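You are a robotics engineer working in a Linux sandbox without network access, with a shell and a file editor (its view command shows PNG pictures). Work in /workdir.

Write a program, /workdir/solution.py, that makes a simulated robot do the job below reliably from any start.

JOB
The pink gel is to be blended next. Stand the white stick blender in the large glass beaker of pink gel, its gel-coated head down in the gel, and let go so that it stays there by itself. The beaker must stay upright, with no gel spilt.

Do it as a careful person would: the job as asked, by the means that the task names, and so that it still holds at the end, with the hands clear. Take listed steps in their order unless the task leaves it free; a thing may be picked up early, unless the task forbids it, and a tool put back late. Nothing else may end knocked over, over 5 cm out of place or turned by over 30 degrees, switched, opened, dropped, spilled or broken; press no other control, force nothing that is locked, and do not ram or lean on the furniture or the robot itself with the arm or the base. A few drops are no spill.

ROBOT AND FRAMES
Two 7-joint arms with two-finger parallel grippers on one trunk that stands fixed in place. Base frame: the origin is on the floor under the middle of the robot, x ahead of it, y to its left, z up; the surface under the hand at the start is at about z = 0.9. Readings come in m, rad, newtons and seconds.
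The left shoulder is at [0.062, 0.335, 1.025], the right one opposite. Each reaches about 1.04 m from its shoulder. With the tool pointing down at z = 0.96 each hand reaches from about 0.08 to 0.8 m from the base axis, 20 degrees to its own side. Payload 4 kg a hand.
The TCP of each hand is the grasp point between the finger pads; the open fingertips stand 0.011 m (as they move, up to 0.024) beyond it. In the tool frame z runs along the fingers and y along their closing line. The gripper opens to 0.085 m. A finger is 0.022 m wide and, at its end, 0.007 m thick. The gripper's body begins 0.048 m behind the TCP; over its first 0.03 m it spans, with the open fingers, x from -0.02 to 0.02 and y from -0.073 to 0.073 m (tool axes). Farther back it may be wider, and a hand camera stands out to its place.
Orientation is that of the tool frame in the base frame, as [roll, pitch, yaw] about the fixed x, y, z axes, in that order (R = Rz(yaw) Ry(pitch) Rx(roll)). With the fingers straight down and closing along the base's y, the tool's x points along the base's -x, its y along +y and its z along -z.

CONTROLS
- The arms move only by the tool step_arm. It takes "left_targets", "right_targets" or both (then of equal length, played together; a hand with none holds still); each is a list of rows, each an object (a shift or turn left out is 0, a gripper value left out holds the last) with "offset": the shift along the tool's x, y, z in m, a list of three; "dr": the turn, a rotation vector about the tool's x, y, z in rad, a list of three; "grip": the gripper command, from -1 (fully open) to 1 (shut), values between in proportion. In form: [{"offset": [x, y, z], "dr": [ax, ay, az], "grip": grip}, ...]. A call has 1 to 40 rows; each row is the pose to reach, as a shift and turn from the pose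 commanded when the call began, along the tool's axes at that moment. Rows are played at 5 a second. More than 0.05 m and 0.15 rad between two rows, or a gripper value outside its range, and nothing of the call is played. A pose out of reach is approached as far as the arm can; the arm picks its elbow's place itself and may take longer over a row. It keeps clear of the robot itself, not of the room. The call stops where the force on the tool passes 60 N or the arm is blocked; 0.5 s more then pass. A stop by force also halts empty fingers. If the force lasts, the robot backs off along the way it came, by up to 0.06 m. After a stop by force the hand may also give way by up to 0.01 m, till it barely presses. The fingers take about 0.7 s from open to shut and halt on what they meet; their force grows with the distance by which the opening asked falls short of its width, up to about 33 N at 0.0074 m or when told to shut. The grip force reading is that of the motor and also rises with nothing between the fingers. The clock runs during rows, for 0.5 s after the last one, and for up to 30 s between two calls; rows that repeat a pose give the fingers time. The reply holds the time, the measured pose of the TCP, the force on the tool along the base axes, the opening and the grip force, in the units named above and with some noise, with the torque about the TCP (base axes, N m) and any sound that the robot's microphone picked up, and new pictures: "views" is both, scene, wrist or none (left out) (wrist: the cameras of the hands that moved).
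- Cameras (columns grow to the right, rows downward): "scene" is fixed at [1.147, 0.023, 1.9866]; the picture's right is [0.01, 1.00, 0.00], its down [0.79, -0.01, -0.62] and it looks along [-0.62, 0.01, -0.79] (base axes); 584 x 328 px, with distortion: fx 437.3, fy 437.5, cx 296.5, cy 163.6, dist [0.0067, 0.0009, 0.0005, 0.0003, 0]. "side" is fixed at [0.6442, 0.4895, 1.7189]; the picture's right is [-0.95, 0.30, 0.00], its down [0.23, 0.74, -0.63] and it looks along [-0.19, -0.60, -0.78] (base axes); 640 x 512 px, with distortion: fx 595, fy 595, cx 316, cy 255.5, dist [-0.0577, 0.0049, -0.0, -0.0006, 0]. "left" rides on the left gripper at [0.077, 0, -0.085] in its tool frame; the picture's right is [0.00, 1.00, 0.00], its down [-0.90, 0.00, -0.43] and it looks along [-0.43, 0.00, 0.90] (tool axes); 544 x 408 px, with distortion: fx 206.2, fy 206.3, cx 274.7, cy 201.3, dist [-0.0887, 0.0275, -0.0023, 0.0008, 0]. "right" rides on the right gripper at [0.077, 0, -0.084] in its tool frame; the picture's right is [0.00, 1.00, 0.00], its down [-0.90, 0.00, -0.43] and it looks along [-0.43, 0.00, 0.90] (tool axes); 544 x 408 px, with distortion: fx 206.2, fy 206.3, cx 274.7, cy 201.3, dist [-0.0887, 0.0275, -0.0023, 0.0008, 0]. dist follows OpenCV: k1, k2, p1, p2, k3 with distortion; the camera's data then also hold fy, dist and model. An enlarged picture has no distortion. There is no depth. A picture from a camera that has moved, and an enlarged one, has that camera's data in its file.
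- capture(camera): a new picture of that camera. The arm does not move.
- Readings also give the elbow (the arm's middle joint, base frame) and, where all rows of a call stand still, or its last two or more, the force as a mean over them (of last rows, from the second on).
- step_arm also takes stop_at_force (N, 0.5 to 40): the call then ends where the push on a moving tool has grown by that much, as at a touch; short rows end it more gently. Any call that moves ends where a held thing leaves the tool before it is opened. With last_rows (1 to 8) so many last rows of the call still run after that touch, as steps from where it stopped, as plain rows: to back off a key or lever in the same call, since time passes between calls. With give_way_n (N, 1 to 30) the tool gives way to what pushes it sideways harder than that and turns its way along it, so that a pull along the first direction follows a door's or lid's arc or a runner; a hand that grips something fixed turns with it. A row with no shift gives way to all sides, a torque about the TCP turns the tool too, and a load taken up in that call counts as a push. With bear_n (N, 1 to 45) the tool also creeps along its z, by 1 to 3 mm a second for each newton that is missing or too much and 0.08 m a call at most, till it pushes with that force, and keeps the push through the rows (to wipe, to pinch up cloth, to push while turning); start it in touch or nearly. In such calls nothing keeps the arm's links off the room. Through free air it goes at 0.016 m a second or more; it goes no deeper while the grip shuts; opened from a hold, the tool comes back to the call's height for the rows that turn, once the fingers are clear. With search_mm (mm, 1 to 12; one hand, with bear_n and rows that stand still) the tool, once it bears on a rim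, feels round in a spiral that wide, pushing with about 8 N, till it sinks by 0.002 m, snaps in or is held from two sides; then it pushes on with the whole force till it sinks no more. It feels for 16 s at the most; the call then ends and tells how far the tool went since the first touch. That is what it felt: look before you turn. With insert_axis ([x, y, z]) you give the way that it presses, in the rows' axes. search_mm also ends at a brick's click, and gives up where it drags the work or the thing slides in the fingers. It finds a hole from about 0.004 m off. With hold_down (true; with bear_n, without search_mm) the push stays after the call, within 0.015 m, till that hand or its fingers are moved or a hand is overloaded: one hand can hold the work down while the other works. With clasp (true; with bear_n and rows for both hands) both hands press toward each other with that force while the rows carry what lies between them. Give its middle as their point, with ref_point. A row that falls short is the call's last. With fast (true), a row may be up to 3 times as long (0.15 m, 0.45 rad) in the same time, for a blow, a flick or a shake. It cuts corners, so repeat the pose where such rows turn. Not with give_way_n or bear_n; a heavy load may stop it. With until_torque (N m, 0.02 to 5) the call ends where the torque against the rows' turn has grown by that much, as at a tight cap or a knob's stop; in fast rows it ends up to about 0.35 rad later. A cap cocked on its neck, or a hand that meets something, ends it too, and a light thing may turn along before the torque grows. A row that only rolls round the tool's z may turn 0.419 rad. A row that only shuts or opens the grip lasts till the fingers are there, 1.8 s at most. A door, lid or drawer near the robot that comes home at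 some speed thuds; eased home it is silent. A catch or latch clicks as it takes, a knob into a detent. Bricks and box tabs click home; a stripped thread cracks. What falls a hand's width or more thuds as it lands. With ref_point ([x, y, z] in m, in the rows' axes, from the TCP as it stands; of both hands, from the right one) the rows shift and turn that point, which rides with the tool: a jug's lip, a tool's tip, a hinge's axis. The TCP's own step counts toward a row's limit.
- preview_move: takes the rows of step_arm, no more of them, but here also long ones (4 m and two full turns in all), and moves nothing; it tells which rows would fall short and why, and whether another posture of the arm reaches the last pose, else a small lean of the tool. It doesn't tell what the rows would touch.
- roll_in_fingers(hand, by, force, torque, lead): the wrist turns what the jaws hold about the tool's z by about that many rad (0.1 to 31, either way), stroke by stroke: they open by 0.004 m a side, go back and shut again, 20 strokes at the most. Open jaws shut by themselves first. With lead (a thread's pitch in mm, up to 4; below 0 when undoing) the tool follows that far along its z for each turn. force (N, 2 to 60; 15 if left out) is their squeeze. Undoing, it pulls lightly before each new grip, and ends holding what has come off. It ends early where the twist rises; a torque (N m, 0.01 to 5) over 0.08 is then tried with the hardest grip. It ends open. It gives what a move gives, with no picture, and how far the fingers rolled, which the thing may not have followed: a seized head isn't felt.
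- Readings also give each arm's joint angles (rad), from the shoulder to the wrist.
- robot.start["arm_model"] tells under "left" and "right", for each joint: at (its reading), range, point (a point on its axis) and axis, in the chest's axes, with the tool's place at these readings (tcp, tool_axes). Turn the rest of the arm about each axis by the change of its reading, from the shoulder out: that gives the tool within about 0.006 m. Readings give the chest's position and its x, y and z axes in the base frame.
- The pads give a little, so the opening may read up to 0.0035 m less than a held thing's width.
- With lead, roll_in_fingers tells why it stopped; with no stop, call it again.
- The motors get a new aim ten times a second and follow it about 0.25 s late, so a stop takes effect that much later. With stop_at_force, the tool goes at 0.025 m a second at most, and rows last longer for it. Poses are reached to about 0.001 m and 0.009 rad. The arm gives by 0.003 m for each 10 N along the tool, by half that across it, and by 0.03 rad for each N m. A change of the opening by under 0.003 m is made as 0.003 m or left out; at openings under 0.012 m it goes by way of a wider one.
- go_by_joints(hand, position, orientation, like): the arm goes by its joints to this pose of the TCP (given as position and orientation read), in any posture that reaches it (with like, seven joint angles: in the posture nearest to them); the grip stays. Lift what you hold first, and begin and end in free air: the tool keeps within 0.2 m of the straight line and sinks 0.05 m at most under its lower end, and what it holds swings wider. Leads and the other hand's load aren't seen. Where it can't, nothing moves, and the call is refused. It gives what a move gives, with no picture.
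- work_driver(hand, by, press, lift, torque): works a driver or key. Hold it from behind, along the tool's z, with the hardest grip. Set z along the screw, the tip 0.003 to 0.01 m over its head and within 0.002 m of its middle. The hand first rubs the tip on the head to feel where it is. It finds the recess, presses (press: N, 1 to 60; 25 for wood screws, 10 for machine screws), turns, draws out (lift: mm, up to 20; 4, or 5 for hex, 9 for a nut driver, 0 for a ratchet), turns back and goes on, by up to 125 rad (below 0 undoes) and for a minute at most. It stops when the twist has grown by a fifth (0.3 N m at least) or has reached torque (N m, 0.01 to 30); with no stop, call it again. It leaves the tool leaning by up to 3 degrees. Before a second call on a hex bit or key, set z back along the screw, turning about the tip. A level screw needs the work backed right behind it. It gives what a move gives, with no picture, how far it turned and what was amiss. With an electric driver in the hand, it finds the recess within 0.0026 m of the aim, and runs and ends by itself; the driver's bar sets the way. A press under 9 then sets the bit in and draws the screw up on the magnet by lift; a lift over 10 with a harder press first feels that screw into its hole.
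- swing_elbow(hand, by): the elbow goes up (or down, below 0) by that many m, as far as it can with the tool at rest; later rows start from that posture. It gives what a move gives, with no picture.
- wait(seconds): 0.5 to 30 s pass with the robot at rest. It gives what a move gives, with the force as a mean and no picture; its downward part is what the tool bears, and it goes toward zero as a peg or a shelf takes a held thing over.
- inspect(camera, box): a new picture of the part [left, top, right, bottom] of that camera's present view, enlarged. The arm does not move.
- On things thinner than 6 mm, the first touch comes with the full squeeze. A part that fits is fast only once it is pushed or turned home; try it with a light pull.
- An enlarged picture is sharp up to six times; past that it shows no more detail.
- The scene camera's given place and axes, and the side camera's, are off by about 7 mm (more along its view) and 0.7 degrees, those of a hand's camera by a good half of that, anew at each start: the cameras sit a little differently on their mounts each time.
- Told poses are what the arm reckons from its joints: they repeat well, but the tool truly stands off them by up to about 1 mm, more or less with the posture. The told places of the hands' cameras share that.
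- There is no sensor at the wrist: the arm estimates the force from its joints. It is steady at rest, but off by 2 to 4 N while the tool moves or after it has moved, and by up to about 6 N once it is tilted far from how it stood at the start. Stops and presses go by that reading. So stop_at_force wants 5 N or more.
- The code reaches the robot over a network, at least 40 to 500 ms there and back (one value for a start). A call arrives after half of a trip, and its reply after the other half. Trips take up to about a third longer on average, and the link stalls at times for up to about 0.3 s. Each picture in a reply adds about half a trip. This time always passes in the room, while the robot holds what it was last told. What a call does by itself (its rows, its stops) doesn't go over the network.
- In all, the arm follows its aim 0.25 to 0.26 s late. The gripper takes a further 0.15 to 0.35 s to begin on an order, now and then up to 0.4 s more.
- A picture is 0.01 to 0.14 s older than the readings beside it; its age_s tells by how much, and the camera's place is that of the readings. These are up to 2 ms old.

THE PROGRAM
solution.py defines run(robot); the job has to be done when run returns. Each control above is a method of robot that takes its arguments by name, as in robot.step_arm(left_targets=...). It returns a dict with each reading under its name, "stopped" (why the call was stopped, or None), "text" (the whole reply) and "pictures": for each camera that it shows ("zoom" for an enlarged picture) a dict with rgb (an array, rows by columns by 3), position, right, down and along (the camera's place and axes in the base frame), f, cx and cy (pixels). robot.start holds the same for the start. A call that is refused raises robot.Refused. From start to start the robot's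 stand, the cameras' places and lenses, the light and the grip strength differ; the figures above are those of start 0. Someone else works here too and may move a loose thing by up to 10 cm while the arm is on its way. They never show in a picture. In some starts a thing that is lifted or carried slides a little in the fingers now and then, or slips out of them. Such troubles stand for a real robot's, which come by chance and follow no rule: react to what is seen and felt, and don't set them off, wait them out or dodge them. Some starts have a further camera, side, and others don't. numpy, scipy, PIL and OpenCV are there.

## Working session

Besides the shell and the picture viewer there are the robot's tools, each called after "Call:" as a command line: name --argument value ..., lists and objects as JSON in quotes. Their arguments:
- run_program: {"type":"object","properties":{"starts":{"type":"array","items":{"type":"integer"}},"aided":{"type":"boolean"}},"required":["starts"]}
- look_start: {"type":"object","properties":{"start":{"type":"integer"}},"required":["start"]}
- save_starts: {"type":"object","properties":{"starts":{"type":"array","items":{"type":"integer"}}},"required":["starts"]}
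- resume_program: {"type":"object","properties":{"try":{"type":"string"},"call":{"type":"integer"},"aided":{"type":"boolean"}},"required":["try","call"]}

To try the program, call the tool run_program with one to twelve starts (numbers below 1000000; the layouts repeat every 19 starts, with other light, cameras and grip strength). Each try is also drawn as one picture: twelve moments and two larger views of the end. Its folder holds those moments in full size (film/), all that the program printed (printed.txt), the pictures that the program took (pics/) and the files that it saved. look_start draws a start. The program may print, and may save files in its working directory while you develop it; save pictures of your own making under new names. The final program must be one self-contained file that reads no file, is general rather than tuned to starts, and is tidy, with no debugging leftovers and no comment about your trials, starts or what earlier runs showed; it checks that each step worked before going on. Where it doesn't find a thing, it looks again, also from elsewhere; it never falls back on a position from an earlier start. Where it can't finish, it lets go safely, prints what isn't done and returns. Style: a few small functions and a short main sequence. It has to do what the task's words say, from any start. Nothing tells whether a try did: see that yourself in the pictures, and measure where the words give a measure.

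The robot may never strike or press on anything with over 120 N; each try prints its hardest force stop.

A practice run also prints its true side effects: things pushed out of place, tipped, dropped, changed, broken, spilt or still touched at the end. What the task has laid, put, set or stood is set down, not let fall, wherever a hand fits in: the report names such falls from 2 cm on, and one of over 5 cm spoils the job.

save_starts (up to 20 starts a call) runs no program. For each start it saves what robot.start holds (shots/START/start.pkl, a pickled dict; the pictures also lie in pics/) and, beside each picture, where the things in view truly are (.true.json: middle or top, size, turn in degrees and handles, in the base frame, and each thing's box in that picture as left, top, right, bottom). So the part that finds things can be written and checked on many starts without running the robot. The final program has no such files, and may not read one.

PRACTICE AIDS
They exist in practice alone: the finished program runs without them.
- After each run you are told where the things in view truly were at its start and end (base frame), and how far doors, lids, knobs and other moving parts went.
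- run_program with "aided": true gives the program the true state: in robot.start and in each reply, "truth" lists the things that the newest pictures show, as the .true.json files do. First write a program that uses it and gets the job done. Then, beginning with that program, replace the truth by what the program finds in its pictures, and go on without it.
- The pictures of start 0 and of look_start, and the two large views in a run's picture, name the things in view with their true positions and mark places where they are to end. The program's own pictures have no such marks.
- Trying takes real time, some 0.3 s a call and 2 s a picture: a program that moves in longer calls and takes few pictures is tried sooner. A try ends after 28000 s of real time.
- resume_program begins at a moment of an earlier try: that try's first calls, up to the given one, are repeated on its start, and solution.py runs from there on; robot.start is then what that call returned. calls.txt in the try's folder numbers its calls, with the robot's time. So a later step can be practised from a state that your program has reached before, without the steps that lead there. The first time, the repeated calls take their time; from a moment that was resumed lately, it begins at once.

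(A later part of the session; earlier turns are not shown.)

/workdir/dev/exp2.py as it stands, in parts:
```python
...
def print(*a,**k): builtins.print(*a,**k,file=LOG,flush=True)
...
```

View /workdir/pics/e.png

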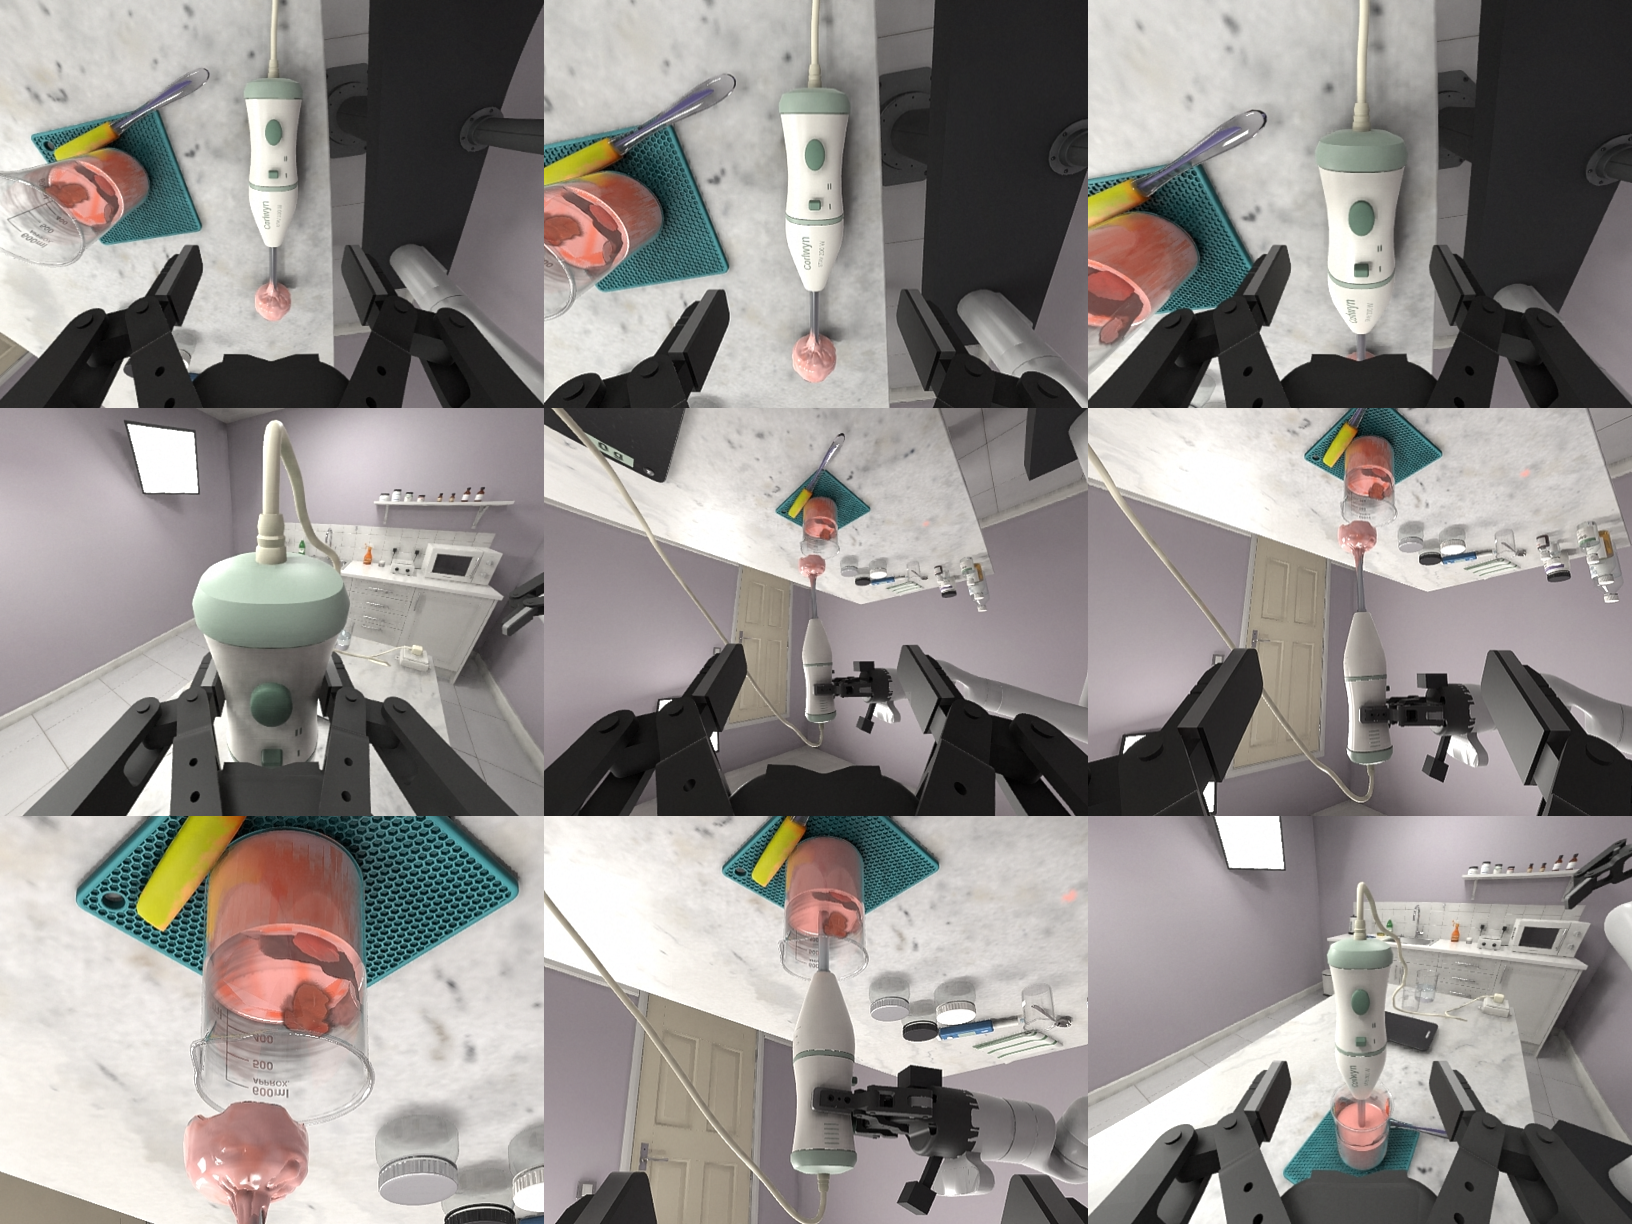

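```bash
cd /workdir && ls && ls dev runs && cat dev/lib.py && cat dev/collect.py
```

```text
dev
pics
runs
shots
solution.py
start0
dev:
collect.py
exp2.py
lib.py
prof.py

runs:
002_start0
003_start0
004_start0
005_start0
006_start1
006_start10
006_start11
006_start12
006_start2
006_start3
006_start4
006_start5
006_start6
006_start7
006_start8
006_start9
007_start10
007_start13
007_start2
007_start4
008_start10
008_start4
008_start6
008_start9
import numpy as np, cv2, pickle
from scipy.spatial.transform import Rotation as Rot

def pose(r,h):
    return np.array(r[h+'_position']), Rot.from_euler('xyz', r[h+'_orientation']).as_matrix()
def rows_to(p0,R0,p,R,step=0.04,turn=0.12,grip=None,nmin=1):
    d=R0.T@(np.array(p)-p0); w=Rot.from_matrix(R0.T@R).as_rotvec()
    n=max(nmin,int(np.ceil(max(np.linalg.norm(d)/step,np.linalg.norm(w)/turn))))
    rows=[{'offset':(d*k/n).tolist(),'dr':(w*k/n).tolist()} for k in range(1,n+1)]
    if grip is not None:
        for r in rows: r['grip']=grip
    return rows
def frame(z,x):
    z=np.array(z,float); z/=np.linalg.norm(z); x=np.array(x,float); x-=z*(x@z); x/=np.linalg.norm(x)
    return np.column_stack([x,np.cross(z,x),z])
class B:
    def __init__(s,robot): s.r=robot; s.last=robot.start
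    def move(s,h,p,R,step=0.04,turn=0.12,grip=None,nmin=1,**kw):
        p0,R0=pose(s.last,h)
        s.last=s.r.step_arm(**{h+'_targets':rows_to(p0,R0,p,R,step,turn,grip,nmin)},**kw)
        q,Q=pose(s.last,h)
        print(h,'t',s.last['time'],'at',q,'err',np.round(q-p,4),np.round(Rot.from_matrix(Q@R.T).as_rotvec(),3),'F',s.last[h+'_wrist_force'],'T',s.last[h+'_torque'],'op',s.last[h+'_opening'],s.last[h+'_grasp_force'],s.last['stopped'],'J',s.last[h+'_joint angles'],'elbow',s.last[h+'_elbow'])
        return s.last
    def preview(s,h,p,R):
        p0,R0=pose(s.last,h)
        return s.r.preview_move(**{h+'_targets':rows_to(p0,R0,p,R)})
def proj(pic,P):
    d=np.array(P)-pic['position']
    return np.array([pic['cx']+pic['f']*(d@pic['right'])/(d@pic['along']),pic['cy']+pic['f']*(d@pic['down'])/(d@pic['along'])])
def truth(r,name='stick blender'):
    for t in r.get('truth') or []:
        if t['name']==name: return t
def axis_truth(r):
    t=truth(r); d=truth(r,'beater disc')
    if t is None: return None
    c=np.array(t['centre'])
    if d is not None:
        a=np.array(d['centre'])-c
        return c,a/np.linalg.norm(a)
    return c,None
def axis2(r):
    t=truth(r)
    if t is None: return None
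    c=np.array(t['centre'])
    for n in ('blender speed switch','beater disc'):
        d=truth(r,n)
        if d is not None:
            a=-np.array(d['axis']); return c,a/np.linalg.norm(a)
    return None
def play(b,h,poses,**kw):
    for i in range(0,len(poses),40):
        p0,R0=pose(b.last,h)
        rows=[{'offset':(R0.T@(p-p0)).tolist(),'dr':Rot.from_matrix(R0.T@R).as_rotvec().tolist()} for p,R in poses[i:i+40]]
        b.last=b.r.step_arm(**{h+'_targets':rows},**kw)
        q,Q=pose(b.last,h)
        print('play t',b.last['time'],q,np.round(q-poses[min(i+39,len(poses)-1)][0],4),b.last['stopped'],b.last[h+'_wrist_force'],b.last[h+'_opening'],b.last[h+'_joint angles'])
import builtins
LOG=open('log.txt','w')
def print(*a,**k): builtins.print(*a,**k,file=LOG,flush=True)
def say(*a): builtins.print(*a); print(*a)
def zoom(robot,cam,pic,pts,margin=0.12):
    uv=np.array([proj(pic,p) for p in pts]); lo,hi=uv.min(0),uv.max(0); m=(hi-lo).max()*margin
    H,W=pic['rgb'].shape[:2]
    box=[int(max(lo[0]-m,0)),int(max(lo[1]-m,0)),int(min(hi[0]+m,W)),int(min(hi[1]+m,H))]
    return robot.inspect(camera=cam,box=box)['pictures']['zoom']
def run(robot):
    b=B(robot); st={}; D={'start':robot.start}
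    try: main(robot,b,st,D)
    finally: pickle.dump(D,open('data.pkl','wb'))
def main(robot,b,st,D):
    def look(tag='',cams=('scene','right','left')):
        got=None;k=None
        for cam in cams:
            r=robot.capture(camera=cam); x=axis2(r)
            D[tag+'_'+cam]=dict(pic=r['pictures'][cam],truth=r['truth'],state={k:v for k,v in b.last.items() if k.startswith(('left','right'))})
            got=got or x; k=k or truth(r,'large glass beaker')
            if got and k and tag in('x',): break
        if k:
            kk=np.array(k['centre'])+0.0065*np.array([np.cos(np.radians(k['yaw'])),np.sin(np.radians(k['yaw'])),0])
            if 'k' in st and np.linalg.norm(kk-st['k'])>0.004: say('BEAKER MOVED',tag,kk-st['k'],k['yaw'])
            st['k']=kk
        p,R=pose(b.last,'left')
        if got: print('      LOOK',tag,'t',b.last['time'],got[0],np.round(got[1],3),'beaker',k and (k['centre'],k['yaw'],k['tilt']),'inhand',np.round(R.T@(got[0]-p),4),np.round(R.T@got[1],3))
        return got
    def zoomed(tag,cam,pts):
        e=D[tag+'_'+cam]; return dict(e,pic=zoom(robot,cam,e['pic'],pts))
    def held():
        if b.last['left_opening']<0.048 or b.last['stopped']:
            say('LOST',b.last['stopped'],b.last['left_opening'],b.last['time']); robot.wait(seconds=2); say(look('lost')); return False
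        return True
    c,a=axis2(robot.start); st['k']=np.array(truth(robot.start,'large glass beaker')['centre'])+[0,0.0065,0]
    def watch(k,dist,z,pitch=45,az=45):
        d=np.array([np.cos(np.radians(az)),np.sin(np.radians(az)),0])
        return np.array([k[0],k[1],z])-dist*d, frame(d*np.sin(np.radians(pitch))-[0,0,np.cos(np.radians(pitch))],-d)
    b.move('right',[0.25,-0.33,1.28],frame([0.35,0.35,-1],[-1,-1,0])); look('park',('right',))
    S=-0.102
    for i in range(3):
        a[2]=0
        R=frame([0,0,-1],-a)
        g=c+a*S; g[2]=0.931
        b.move('left',g+0.04*a+[0,0,0.16],R,grip=-1)
        c2,a2=look('survey',('left',))
        if np.linalg.norm(c2-c)<0.003:
            D['surveyz_left']=zoomed('survey','left',[c-0.19*a,c+0.19*a])
            b.move('left',g+[0,0,0.06],R,grip=-1)
            c2,a2=look('hover',('left',))
        if np.linalg.norm(c2-c)<0.003: break
        say('BLENDER MOVED',c2-c,a2,b.last['time']); c,a=c2,a2
    b.move('left',g,R,step=0.01,stop_at_force=8)
    if b.last['stopped']: say(b.last['stopped']); return
    c2,a2=look('down',('left',))
    if np.linalg.norm(c2-c)>0.003: say('MOVED LATE',c2-c); return
    b.last=robot.step_arm(left_targets=[{'grip':0.03}]*6); say('grip',b.last['left_opening'],b.last['left_grasp_force'])
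    L=0.18-S
    poses=[]
    for t in np.linspace(0,1,33)[1:]:
        th=(t*t*(2-t)*0.5+0.5*t)*np.pi/2
        Rt=R@Rot.from_rotvec([0,th,0]).as_matrix()
        p=g+0.06*a*t; p[2]=0.9+L*np.sin(th)+0.031*np.cos(th)+0.004*min(1,t*8)+0.04*max(0,t-0.55)**2/0.2
        poses.append((p,Rt))
    play(b,'left',poses)
    if not held(): return
    c,a=look('upright',('left','right'))
    Rv=frame([np.cos(-1.05),np.sin(-1.05),0],[0,0,1]); p=poses[-1][0].copy(); p[2]=1.033+0.03+L
    b.move('left',p,Rv,step=0.02,turn=0.08)
    if not held(): return
    b.move('left',[*st['k'][:2],p[2]],Rv,step=0.02)
    if not held(): return
    b.move('right',*watch(st['k'],0.34,1.3,50))
    c,a=look('over'); k=st['k']
    D['overz_right']=zoomed('over','right',[c-0.18*a,c+0.18*a,k-[0,0,0.07]])
    D['overb_right']=zoomed('over','right',[k+[0,0,0.12],k-[0,0,0.08]])
    def aim(z,tag='x',**kw):
        c,a=look(tag)
        p,R=pose(b.last,'left')
        Q=Rot.align_vectors([[0,0,-1]],[a])[0].as_matrix()
        tip=c+0.18*a
        b.move('left',np.array([*st['k'][:2],z])+Q@(p-tip),Q@R,**kw)
    aim(1.058,step=0.02)
    if not held(): return
    aim(0.925,step=0.005,stop_at_force=7)
    if not held(): return
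    aim(0.90,step=0.002,stop_at_force=6); c,a=look('bottom',('right','left'))
    D['bottomz_right']=zoomed('bottom','right',[c-0.18*a,c+0.18*a,k-[0,0,0.07]])
    p,Q=pose(b.last,'left'); say('tilt in hand',np.round(np.degrees((Q.T@a)[2]),1),'J',b.last['left_joint angles'])
    b.last=robot.step_arm(left_targets=[{'grip':g} for g in np.linspace(-0.1,-1,8)])
    b.move('left',p-0.12*Q[:,2],Q,step=0.015)
    say(look('end',('right','left')))
```

```bash
cd /workdir && cat dev/exp2.py && ls shots/0 shots/0/pics && cat shots/0/pics/*scene.true.json | head -80
```

```text
import builtins
LOG=open('log.txt','w')
def print(*a,**k): builtins.print(*a,**k,file=LOG,flush=True)
def say(*a): builtins.print(*a); print(*a)
def run(robot):
    b=B(robot)
    def look(tag=''):
        for cam in ('left','scene','right'):
            r=robot.capture(camera=cam); got=axis2(r)
            if got: break
        if not got: print('LOOK none'); return None
        p,R=pose(b.last,'left'); c,a=got; ai=R.T@a; ci=R.T@(c-p); s=-ci@ai
        print('LOOK',tag,'t',b.last['time'],'tcpz',p[2],'c',c,'s %.4f dz %.4f pitch %.1f'%(s,(ci+s*ai)[2],np.degrees(np.arcsin(ai[2]))),'op',b.last['left_opening'],b.last['left_grasp_force'],b.last['left_wrist_force'][2],truth(r)['foot_top_z'])
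        return got
    def held():
        if b.last['left_opening']<0.0505 or b.last['stopped']:
            say('LOST',b.last['stopped'],b.last['left_opening'],b.last['time']); robot.wait(seconds=2); say(look('lost')); return False
        return True
    c,a=axis2(robot.start)
    b.move('right',[0.25,-0.33,1.28],frame([0.35,0.35,-1],[-1,-1,0]))
    S=-0.076
    R=frame([0,0,-1],-a); g=c+a*S; g[2]=0.931
    b.move('left',g+[0,0,0.08],R); c2,a2=look()
    if np.linalg.norm(c2-c)>0.003: say('MOVED',c2-c,a2); return
    b.move('left',g,R,step=0.02)
    b.last=robot.step_arm(left_targets=[{'grip':-0.08}]*6); say('grip',b.last['left_opening'],b.last['left_grasp_force']); look('g')
    for h in (0.015,0.03,0.05,0.08,0.12):
        b.move('left',g+[0,0,h],R,step=0.01); look('lift')
        if not held(): return
    for th in (20,40,60,75,90):
        t=np.radians(th)
        p=g+0.06*a*th/90+[0,0,0.12+0.17*np.sin(t)]
        b.move('left',p,R@Rot.from_rotvec([0,t,0]).as_matrix(),step=0.02,turn=0.08); look('turn')
        if not held(): return
    Rv=frame([np.cos(-1.05),np.sin(-1.05),0],[0,0,1])
    b.move('left',[p[0]+0.05,p[1],1.32],Rv,step=0.02); look('up')
    if not held(): return
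    b.move('left',[p[0]+0.1,p[1],1.32],Rv,step=0.02); c,a=look('fw')
    if not held(): return
    say('end tilt',np.degrees(np.arccos(-a[2])))
shots/0:
pics
start.pkl

shots/0/pics:
000_left.json
000_left.png
000_left.true.json
000_right.json
000_right.png
000_right.true.json
000_scene.json
000_scene.png
000_scene.true.json
000_side.json
000_side.png
000_side.true.json
{"time_s": 0.0, "things": [{"name": "stick blender", "centre": [0.444, 0.084, 0.931], "size": [0.062, 0.062, 0.36], "yaw": 171.0, "tilt": 90, "foot_top_z": [0.9, 0.962], "box": [248, 182, 377, 218]}, {"name": "large glass beaker", "centre": [0.65, -0.006, 0.97], "size": [0.105, 0.092, 0.127], "yaw": 90.0, "tilt": 0, "foot_top_z": [0.906, 1.033], "box": [257, 230, 301, 286]}, {"name": "blender speed switch", "centre": [0.433, 0.011, 0.961], "handles": [[0.433, 0.011, 0.964]], "moves": "slides", "axis": [-0.15, -0.99, 0.0], "now": 0.0, "shut_open": [0.0, 0.013]}, {"name": "blender run button", "centre": [0.426, -0.032, 0.96], "handles": [[0.426, -0.032, 0.963]], "moves": "slides", "axis": [0.0, 0.0, -1.0], "now": -0.0, "shut_open": [0.0, 0.003], "box": [266, 186, 275, 192]}, {"name": "beater disc", "centre": [0.47, 0.251, 0.931], "moves": "turns", "axis": [-0.15, -0.99, 0.0], "pivot": [0.47, 0.251, 0.931], "now": -0.0, "shut_open": [0.0, 360.0]}, {"name": "silicone spatula", "centre": [0.607, -0.071, 0.912], "size": [0.241, 0.025, 0.012], "yaw": 16.0, "tilt": 2, "foot_top_z": [0.902, 0.922], "box": [244, 218, 270, 296]}]}
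```

View /workdir/start0/pics/000_side.png

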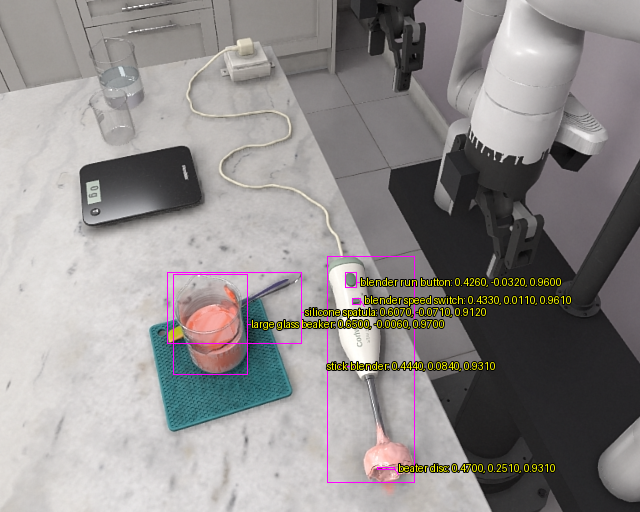

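```bash
cd /workdir && cat > /tmp/mont.py <<'E'
import pickle,cv2,numpy as np
D=pickle.load(open('runs/007_start2/data.pkl','rb'))
ims=[]
for k in ['survey_left','surveyz_left','hover_left','down_left','upright_left','upright_right','over_right','overz_right','bottom_right']:
    im=D[k]['pic']['rgb'].copy(); cv2.putText(im,k,(5,20),0,0.6,(255,0,0),2); ims.append(im)
M=np.vstack([np.hstack(ims[i:i+3]) for i in (0,3,6)])
cv2.imwrite('pics/m1.png',M[:,:,::-1])
E
python3 /tmp/mont.py
```

```text
Traceback (most recent call last):
  File "/tmp/mont.py", line 6, in <module>
    M=np.vstack([np.hstack(ims[i:i+3]) for i in (0,3,6)])
                 ~~~~~~~~~^^^^^^^^^^^^
ValueError: all the input array dimensions except for the concatenation axis must match exactly, but along dimension 0, the array at index 0 has size 408 and the array at index 1 has size 410
```

View /workdir/pics/m1.png

```text
The path /workdir/pics/m1.png does not exist. Please provide a valid path.
```

```bash
cd /workdir && cat > dev/mont.py <<'E'
import cv2,numpy as np
def mont(ims,path,cols=3,size=(544,408),names=None):
    out=[]
    for i,im in enumerate(ims):
        h,w=im.shape[:2]; s=min(size[0]/w,size[1]/h)
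        t=np.zeros((size[1],size[0],3),np.uint8); r=cv2.resize(im,(int(w*s),int(h*s)),interpolation=cv2.INTER_AREA if s<1 else cv2.INTER_LINEAR)
        if r.ndim==2: r=np.dstack([r]*3)
        t[:r.shape[0],:r.shape[1]]=r
        if names: cv2.putText(t,str(names[i]),(5,20),0,0.6,(255,0,0),2)
        out.append(t)
    while len(out)%cols: out.append(np.zeros_like(out[0]))
    M=np.vstack([np.hstack(out[i:i+cols]) for i in range(0,len(out),cols)])
    cv2.imwrite(path,M[:,:,::-1])
E
cat > /tmp/m.py <<'E'
import pickle,sys; sys.path.insert(0,'dev')
from mont import *
D=pickle.load(open('runs/007_start2/data.pkl','rb'))
ks=['survey_left','surveyz_left','hover_left','down_left','upright_left','upright_right','over_right','overz_right','bottom_right']
mont([D[k]['pic']['rgb'] for k in ks],'pics/m1.png',names=ks)
E
python3 /tmp/m.py
```

```text
(no output)
```

View /workdir/pics/m1.png

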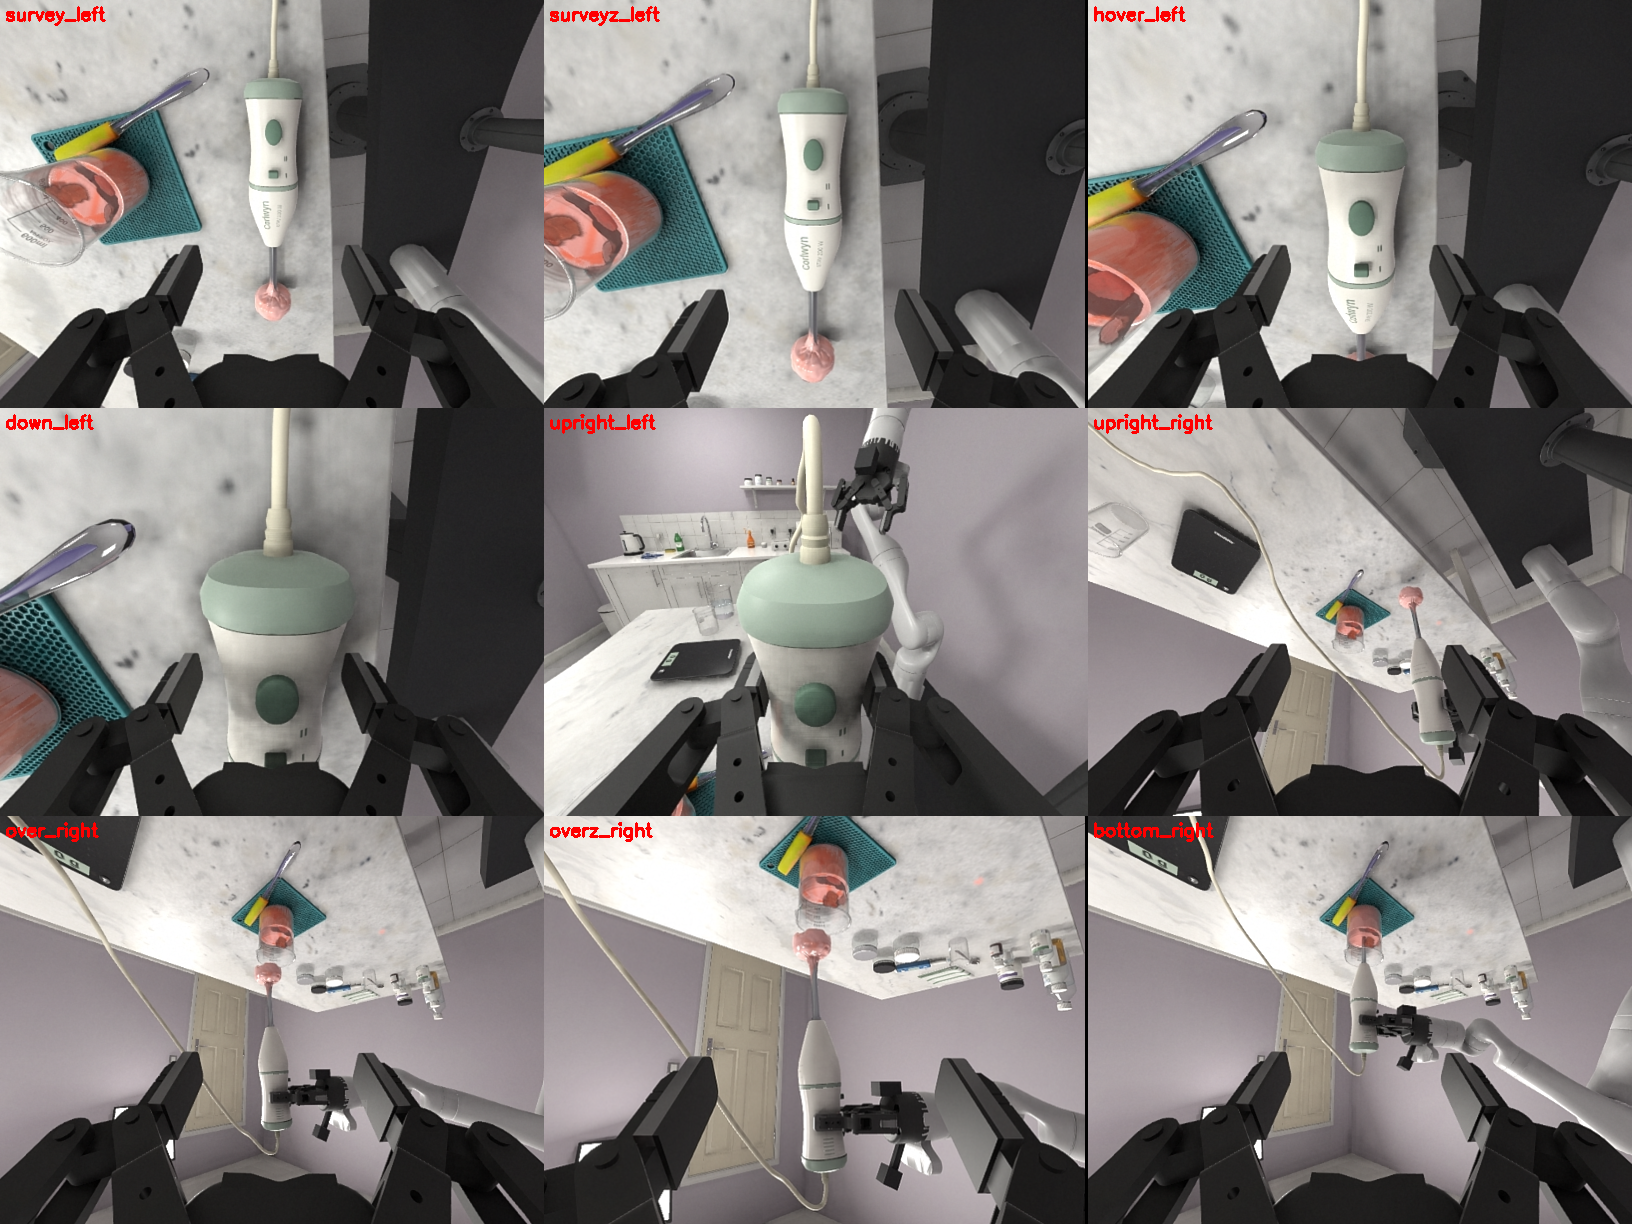

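```bash
cd /workdir && grep -o "^\(left\|right\|play\).\{0,60\}\|J \[[^]]*\]" runs/007_start2/log.txt | paste - - | cut -c1-170 | head -20; python3 - <<'E'
import pickle,numpy as np
D=pickle.load(open('runs/007_start2/data.pkl','rb'))
for k in ('over_right','overz_right'):
    print({a:b for a,b in D[k]['pic'].items() if a!='rgb'})
m=D['start']['arm_model']
print(m['left'] if not isinstance(m['left'],dict) else {k:(v if k!='joints' else [j['range'] for j in v]) for k,v in m['left'].items()})
for n in range(19):
    s=pickle.load(open(f'shots/{n}/start.pkl','rb'))
    print(n,s['left_position'],s['right_position'],round(s['left_orientation'][2],2),s['left_joint angles'][6],s['right_joint angles'][6],round(s['pictures']['left']['f']),s['pictures']['left']['rgb'].shape[:2],list(s['pictures']))
E
cat dev/prof.py | head -40
```

```text
right t 2.3 at [ 0.2499 -0.3309  1.2796] err [-0.0001 -0.0009 -0.	J [1.745, -0.812, 0.239, 1.482, 0.55, 2.028, 2.728]
left t 6.0 at [ 0.3847 -0.0277  1.0917] err [-0.     -0.0004  0.	J [0.796, 0.417, -0.059, 1.182, 0.026, 1.546, 0.871]
left t 8.3 at [ 0.3784 -0.0674  0.9898] err [-0.0003 -0.0006 -0.	J [0.866, 0.522, -0.045, 1.342, 0.026, 1.281, 0.812]
left t 11.9 at [ 0.3795 -0.0666  0.9312] err [0.0008 0.0002 0.00	J [0.853, 0.569, -0.054, 1.459, 0.024, 1.108, 0.808]
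play t 22.1 [ 0.3866 -0.0073  1.2256] [-0.0011  0.0002 -0.0009] 	left t 25.9 at [ 0.3873 -0.0077  1.345 ] err [-0.0004 -0.0002  0
J [-0.091, -0.295, -0.321, 2.121, -1.899, 0.887, 1.922]	left t 29.6 at [ 0.5997 -0.0492  1.3461] err [-0.0003  0.0003  0
J [-0.014, 0.264, -0.379, 1.607, -1.81, 0.717, 2.007]	right t 31.4 at [ 0.3596 -0.29    1.3002] err [ 0.     -0.0001  0
J [1.862, -0.977, 0.295, 1.639, 0.833, 1.646, 2.747]	left t 35.2 at [ 0.5976 -0.0485  1.3417] err [-0.0007  0.0003 -0
J [-0.007, 0.248, -0.368, 1.569, -1.656, 0.691, 1.857]	left t 41.9 at [ 0.598  -0.0487  1.2076] err [ 0.0004  0.0003 -0
J [-0.002, 0.394, -0.377, 1.847, -2.056, 0.792, 2.456]	left t 45.4 at [ 0.5984 -0.0487  1.1942] err [ 0.0004 -0.0005  0
J [0.007, 0.417, -0.367, 1.868, -2.089, 0.815, 2.508]	J [0.007, 0.417, -0.367, 1.868, -2.089, 0.815, 2.508]
left t 53.5 at [0.5386 0.0559 1.2016] err [-0.0005  0.0006 -0.00	J [-0.222, 0.241, -0.284, 2.082, -1.894, 1.066, 2.407]
{'position': array([ 0.2792, -0.3706,  1.2955]), 'right': array([-0.7093,  0.7049,  0.004 ]), 'down': array([0.1791, 0.1747, 0.9682]), 'along': array([ 0.6818,  0.6874, -0.2502]), 'f': 206.2, 'cx': 274.7, 'cy': 201.3, 'fy': 206.3, 'dist': array([-0.0887,  0.0275, -0.0023,  0.0008,  0.    ]), 'model': 'radial', 'age_s': 0.047}
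{'position': array([ 0.2792, -0.3705,  1.2956]), 'right': array([-0.7092,  0.705 ,  0.0039]), 'down': array([0.1792, 0.1749, 0.9682]), 'along': array([ 0.6818,  0.6873, -0.2504]), 'f': 293.9, 'cx': 279.1, 'cy': 191.4, 'age_s': 0.02}
{'at': [0.47682, 0.18343, -0.21258, 1.08804, 0.04136, 1.87448, 2.46894], 'range': [[-3.05433, 3.05433], [-2.19911, 2.19911], [-3.05433, 3.05433], [0.03491, 2.53073], [-3.05433, 3.05433], [-2.04204, 2.04204], [-3.05433, 3.05433]], 'point': [[0.06, 0.33, -0.1284], [0.0625, 0.3348, 0.0], [0.0995, 0.3228, 0.2069], [0.1295, 0.3003, 0.4139], [0.2809, 0.1712, 0.4764], [0.3598, 0.108, 0.5081], [0.3598, 0.108, 0.3406]], 'axis': [[0.0, 0.0, -1.0], [0.459, 0.8884, 0.0], [0.1621, -0.0837, 0.9832], [0.6329, 0.7733, -0.0385], [0.7458, -0.5956, 0.2986], [0.6238, 0.7816, 0.001], [0.0003, 0.0011, -1.0]], 'slides': [False, False, False, False, False, False, False], 'tcp': [0.3598, 0.1082, 0.1986], 'tool_axes': [[-1.0, 0.001, -0.0003], [0.001, 1.0, 0.0011], [0.0003, 0.0011, -1.0]]}
0 [0.3509, 0.1367, 1.2234] [0.3403, -0.1606, 1.2506] 3.14 2.527 2.585 206 (408, 544) ['scene', 'right', 'left', 'side']
1 [0.337, 0.1674, 1.2234] [0.3503, -0.1375, 1.2236] 3.14 2.613 2.548 206 (408, 544) ['scene', 'right', 'left', 'side']
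2 [0.3597, 0.1084, 1.2233] [0.3197, -0.1982, 1.2235] -3.14 2.47 2.475 206 (408, 544) ['scene', 'right', 'left', 'side']
3 [0.3548, 0.1249, 1.2235] [0.3375, -0.1661, 1.2232] -3.14 2.529 2.611 206 (408, 544) ['scene', 'right', 'left', 'side']
4 [0.3487, 0.1433, 1.223] [0.3382, -0.1665, 1.2235] 3.14 2.555 2.613 206 (408, 544) ['scene', 'right', 'left', 'side']
5 [0.3661, 0.0856, 1.2233] [0.3419, -0.1568, 1.2235] -3.14 2.452 2.594 206 (408, 544) ['scene', 'right', 'left', 'side']
6 [0.3507, 0.1369, 1.2234] [0.3449, -0.1502, 1.2237] -3.14 2.543 2.583 206 (408, 544) ['scene', 'right', 'left', 'side']
7 [0.3516, 0.1332, 1.2231] [0.3374, -0.1667, 1.2237] 3.14 2.545 2.613 206 (408, 544) ['scene', 'right', 'left', 'side']
8 [0.3651, 0.0928, 1.2232] [0.3438, -0.1517, 1.2237] -3.14 2.47 2.58 206 (408, 544) ['scene', 'right', 'left', 'side']
9 [0.3289, 0.1823, 1.2543] [0.3507, -0.1358, 1.2235] 3.14 2.635 2.548 206 (408, 544) ['scene', 'right', 'left', 'side']
10 [0.3382, 0.164, 1.2239] [0.3533, -0.1289, 1.2233] -3.14 2.594 2.548 206 (408, 544) ['scene', 'right', 'left', 'side']
11 [0.3597, 0.1102, 1.2235] [0.3337, -0.1736, 1.2236] -3.14 2.491 2.627 206 (408, 544) ['scene', 'right', 'left', 'side']
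12 [0.3345, 0.1718, 1.224] [0.3618, -0.1022, 1.2234] -3.14 2.627 2.492 206 (408, 544) ['scene', 'right', 'left', 'side']
13 [0.3461, 0.1476, 1.2235] [0.3455, -0.1492, 1.2234] -3.14 2.567 2.574 206 (408, 544) ['scene', 'right', 'left', 'side']
14 [0.3554, 0.1239, 1.2234] [0.337, -0.168, 1.2491] -3.14 2.545 2.606 206 (408, 544) ['scene', 'right', 'left', 'side']
15 [0.3527, 0.1319, 1.223] [0.3216, -0.1951, 1.223] -3.14 2.506 2.663 206 (408, 544) ['scene', 'right', 'left', 'side']
16 [0.3528, 0.1316, 1.2234] [0.3532, -0.13, 1.2229] -3.14 2.52 2.527 206 (408, 544) ['scene', 'right', 'left', 'side']
17 [0.3466, 0.1471, 1.223] [0.3298, -0.179, 1.2238] -3.14 2.562 2.639 206 (408, 544) ['scene', 'right', 'left', 'side']
18 [0.3642, 0.0971, 1.2231] [0.3467, -0.1464, 1.2232] -3.14 2.459 2.569 206 (408, 544) ['scene', 'right', 'left', 'side']
import pickle,cv2,numpy as np
exec(open('dev/lib.py').read())
o=pickle.load(open('runs/002_start0/explore.pkl','rb'))
c=np.array([0.444,0.084,0.931]); a=np.array([0.156,0.988,0]); n=np.array([0.988,-0.156,0])
S,T=np.meshgrid(np.arange(-0.2,0.2,0.00025),np.arange(-0.045,0.045,0.00025))
P=c+S[...,None]*a+T[...,None]*n
outs=[]
for k in ['blender_top','body_top']:
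    u,v=proj(o[k],P)
    im=cv2.remap(o[k]['rgb'][:,:,::-1].copy(),u.astype('f4'),v.astype('f4'),cv2.INTER_CUBIC)
    for s in np.arange(-0.2,0.2,0.02):
        x=int((s+0.2)/0.00025); cv2.line(im,(x,0),(x,360),(255,0,0),1); cv2.putText(im,'%d'%round(s*1000),(x+2,12),0,0.45,(0,0,255),1)
    for t in (-0.03,0,0.03):
        y=int((t+0.045)/0.00025); cv2.line(im,(0,y),(1600,y),(255,0,0),1)
    outs.append(im)
import glob
fs=sorted(glob.glob('runs/003_start0/pics/*left.png'))[2:6]
outs.append(np.hstack([cv2.resize(cv2.imread(f),(400,300)) for f in fs])); print(fs)
cv2.imwrite('pics/e.png',np.vstack(outs))
```

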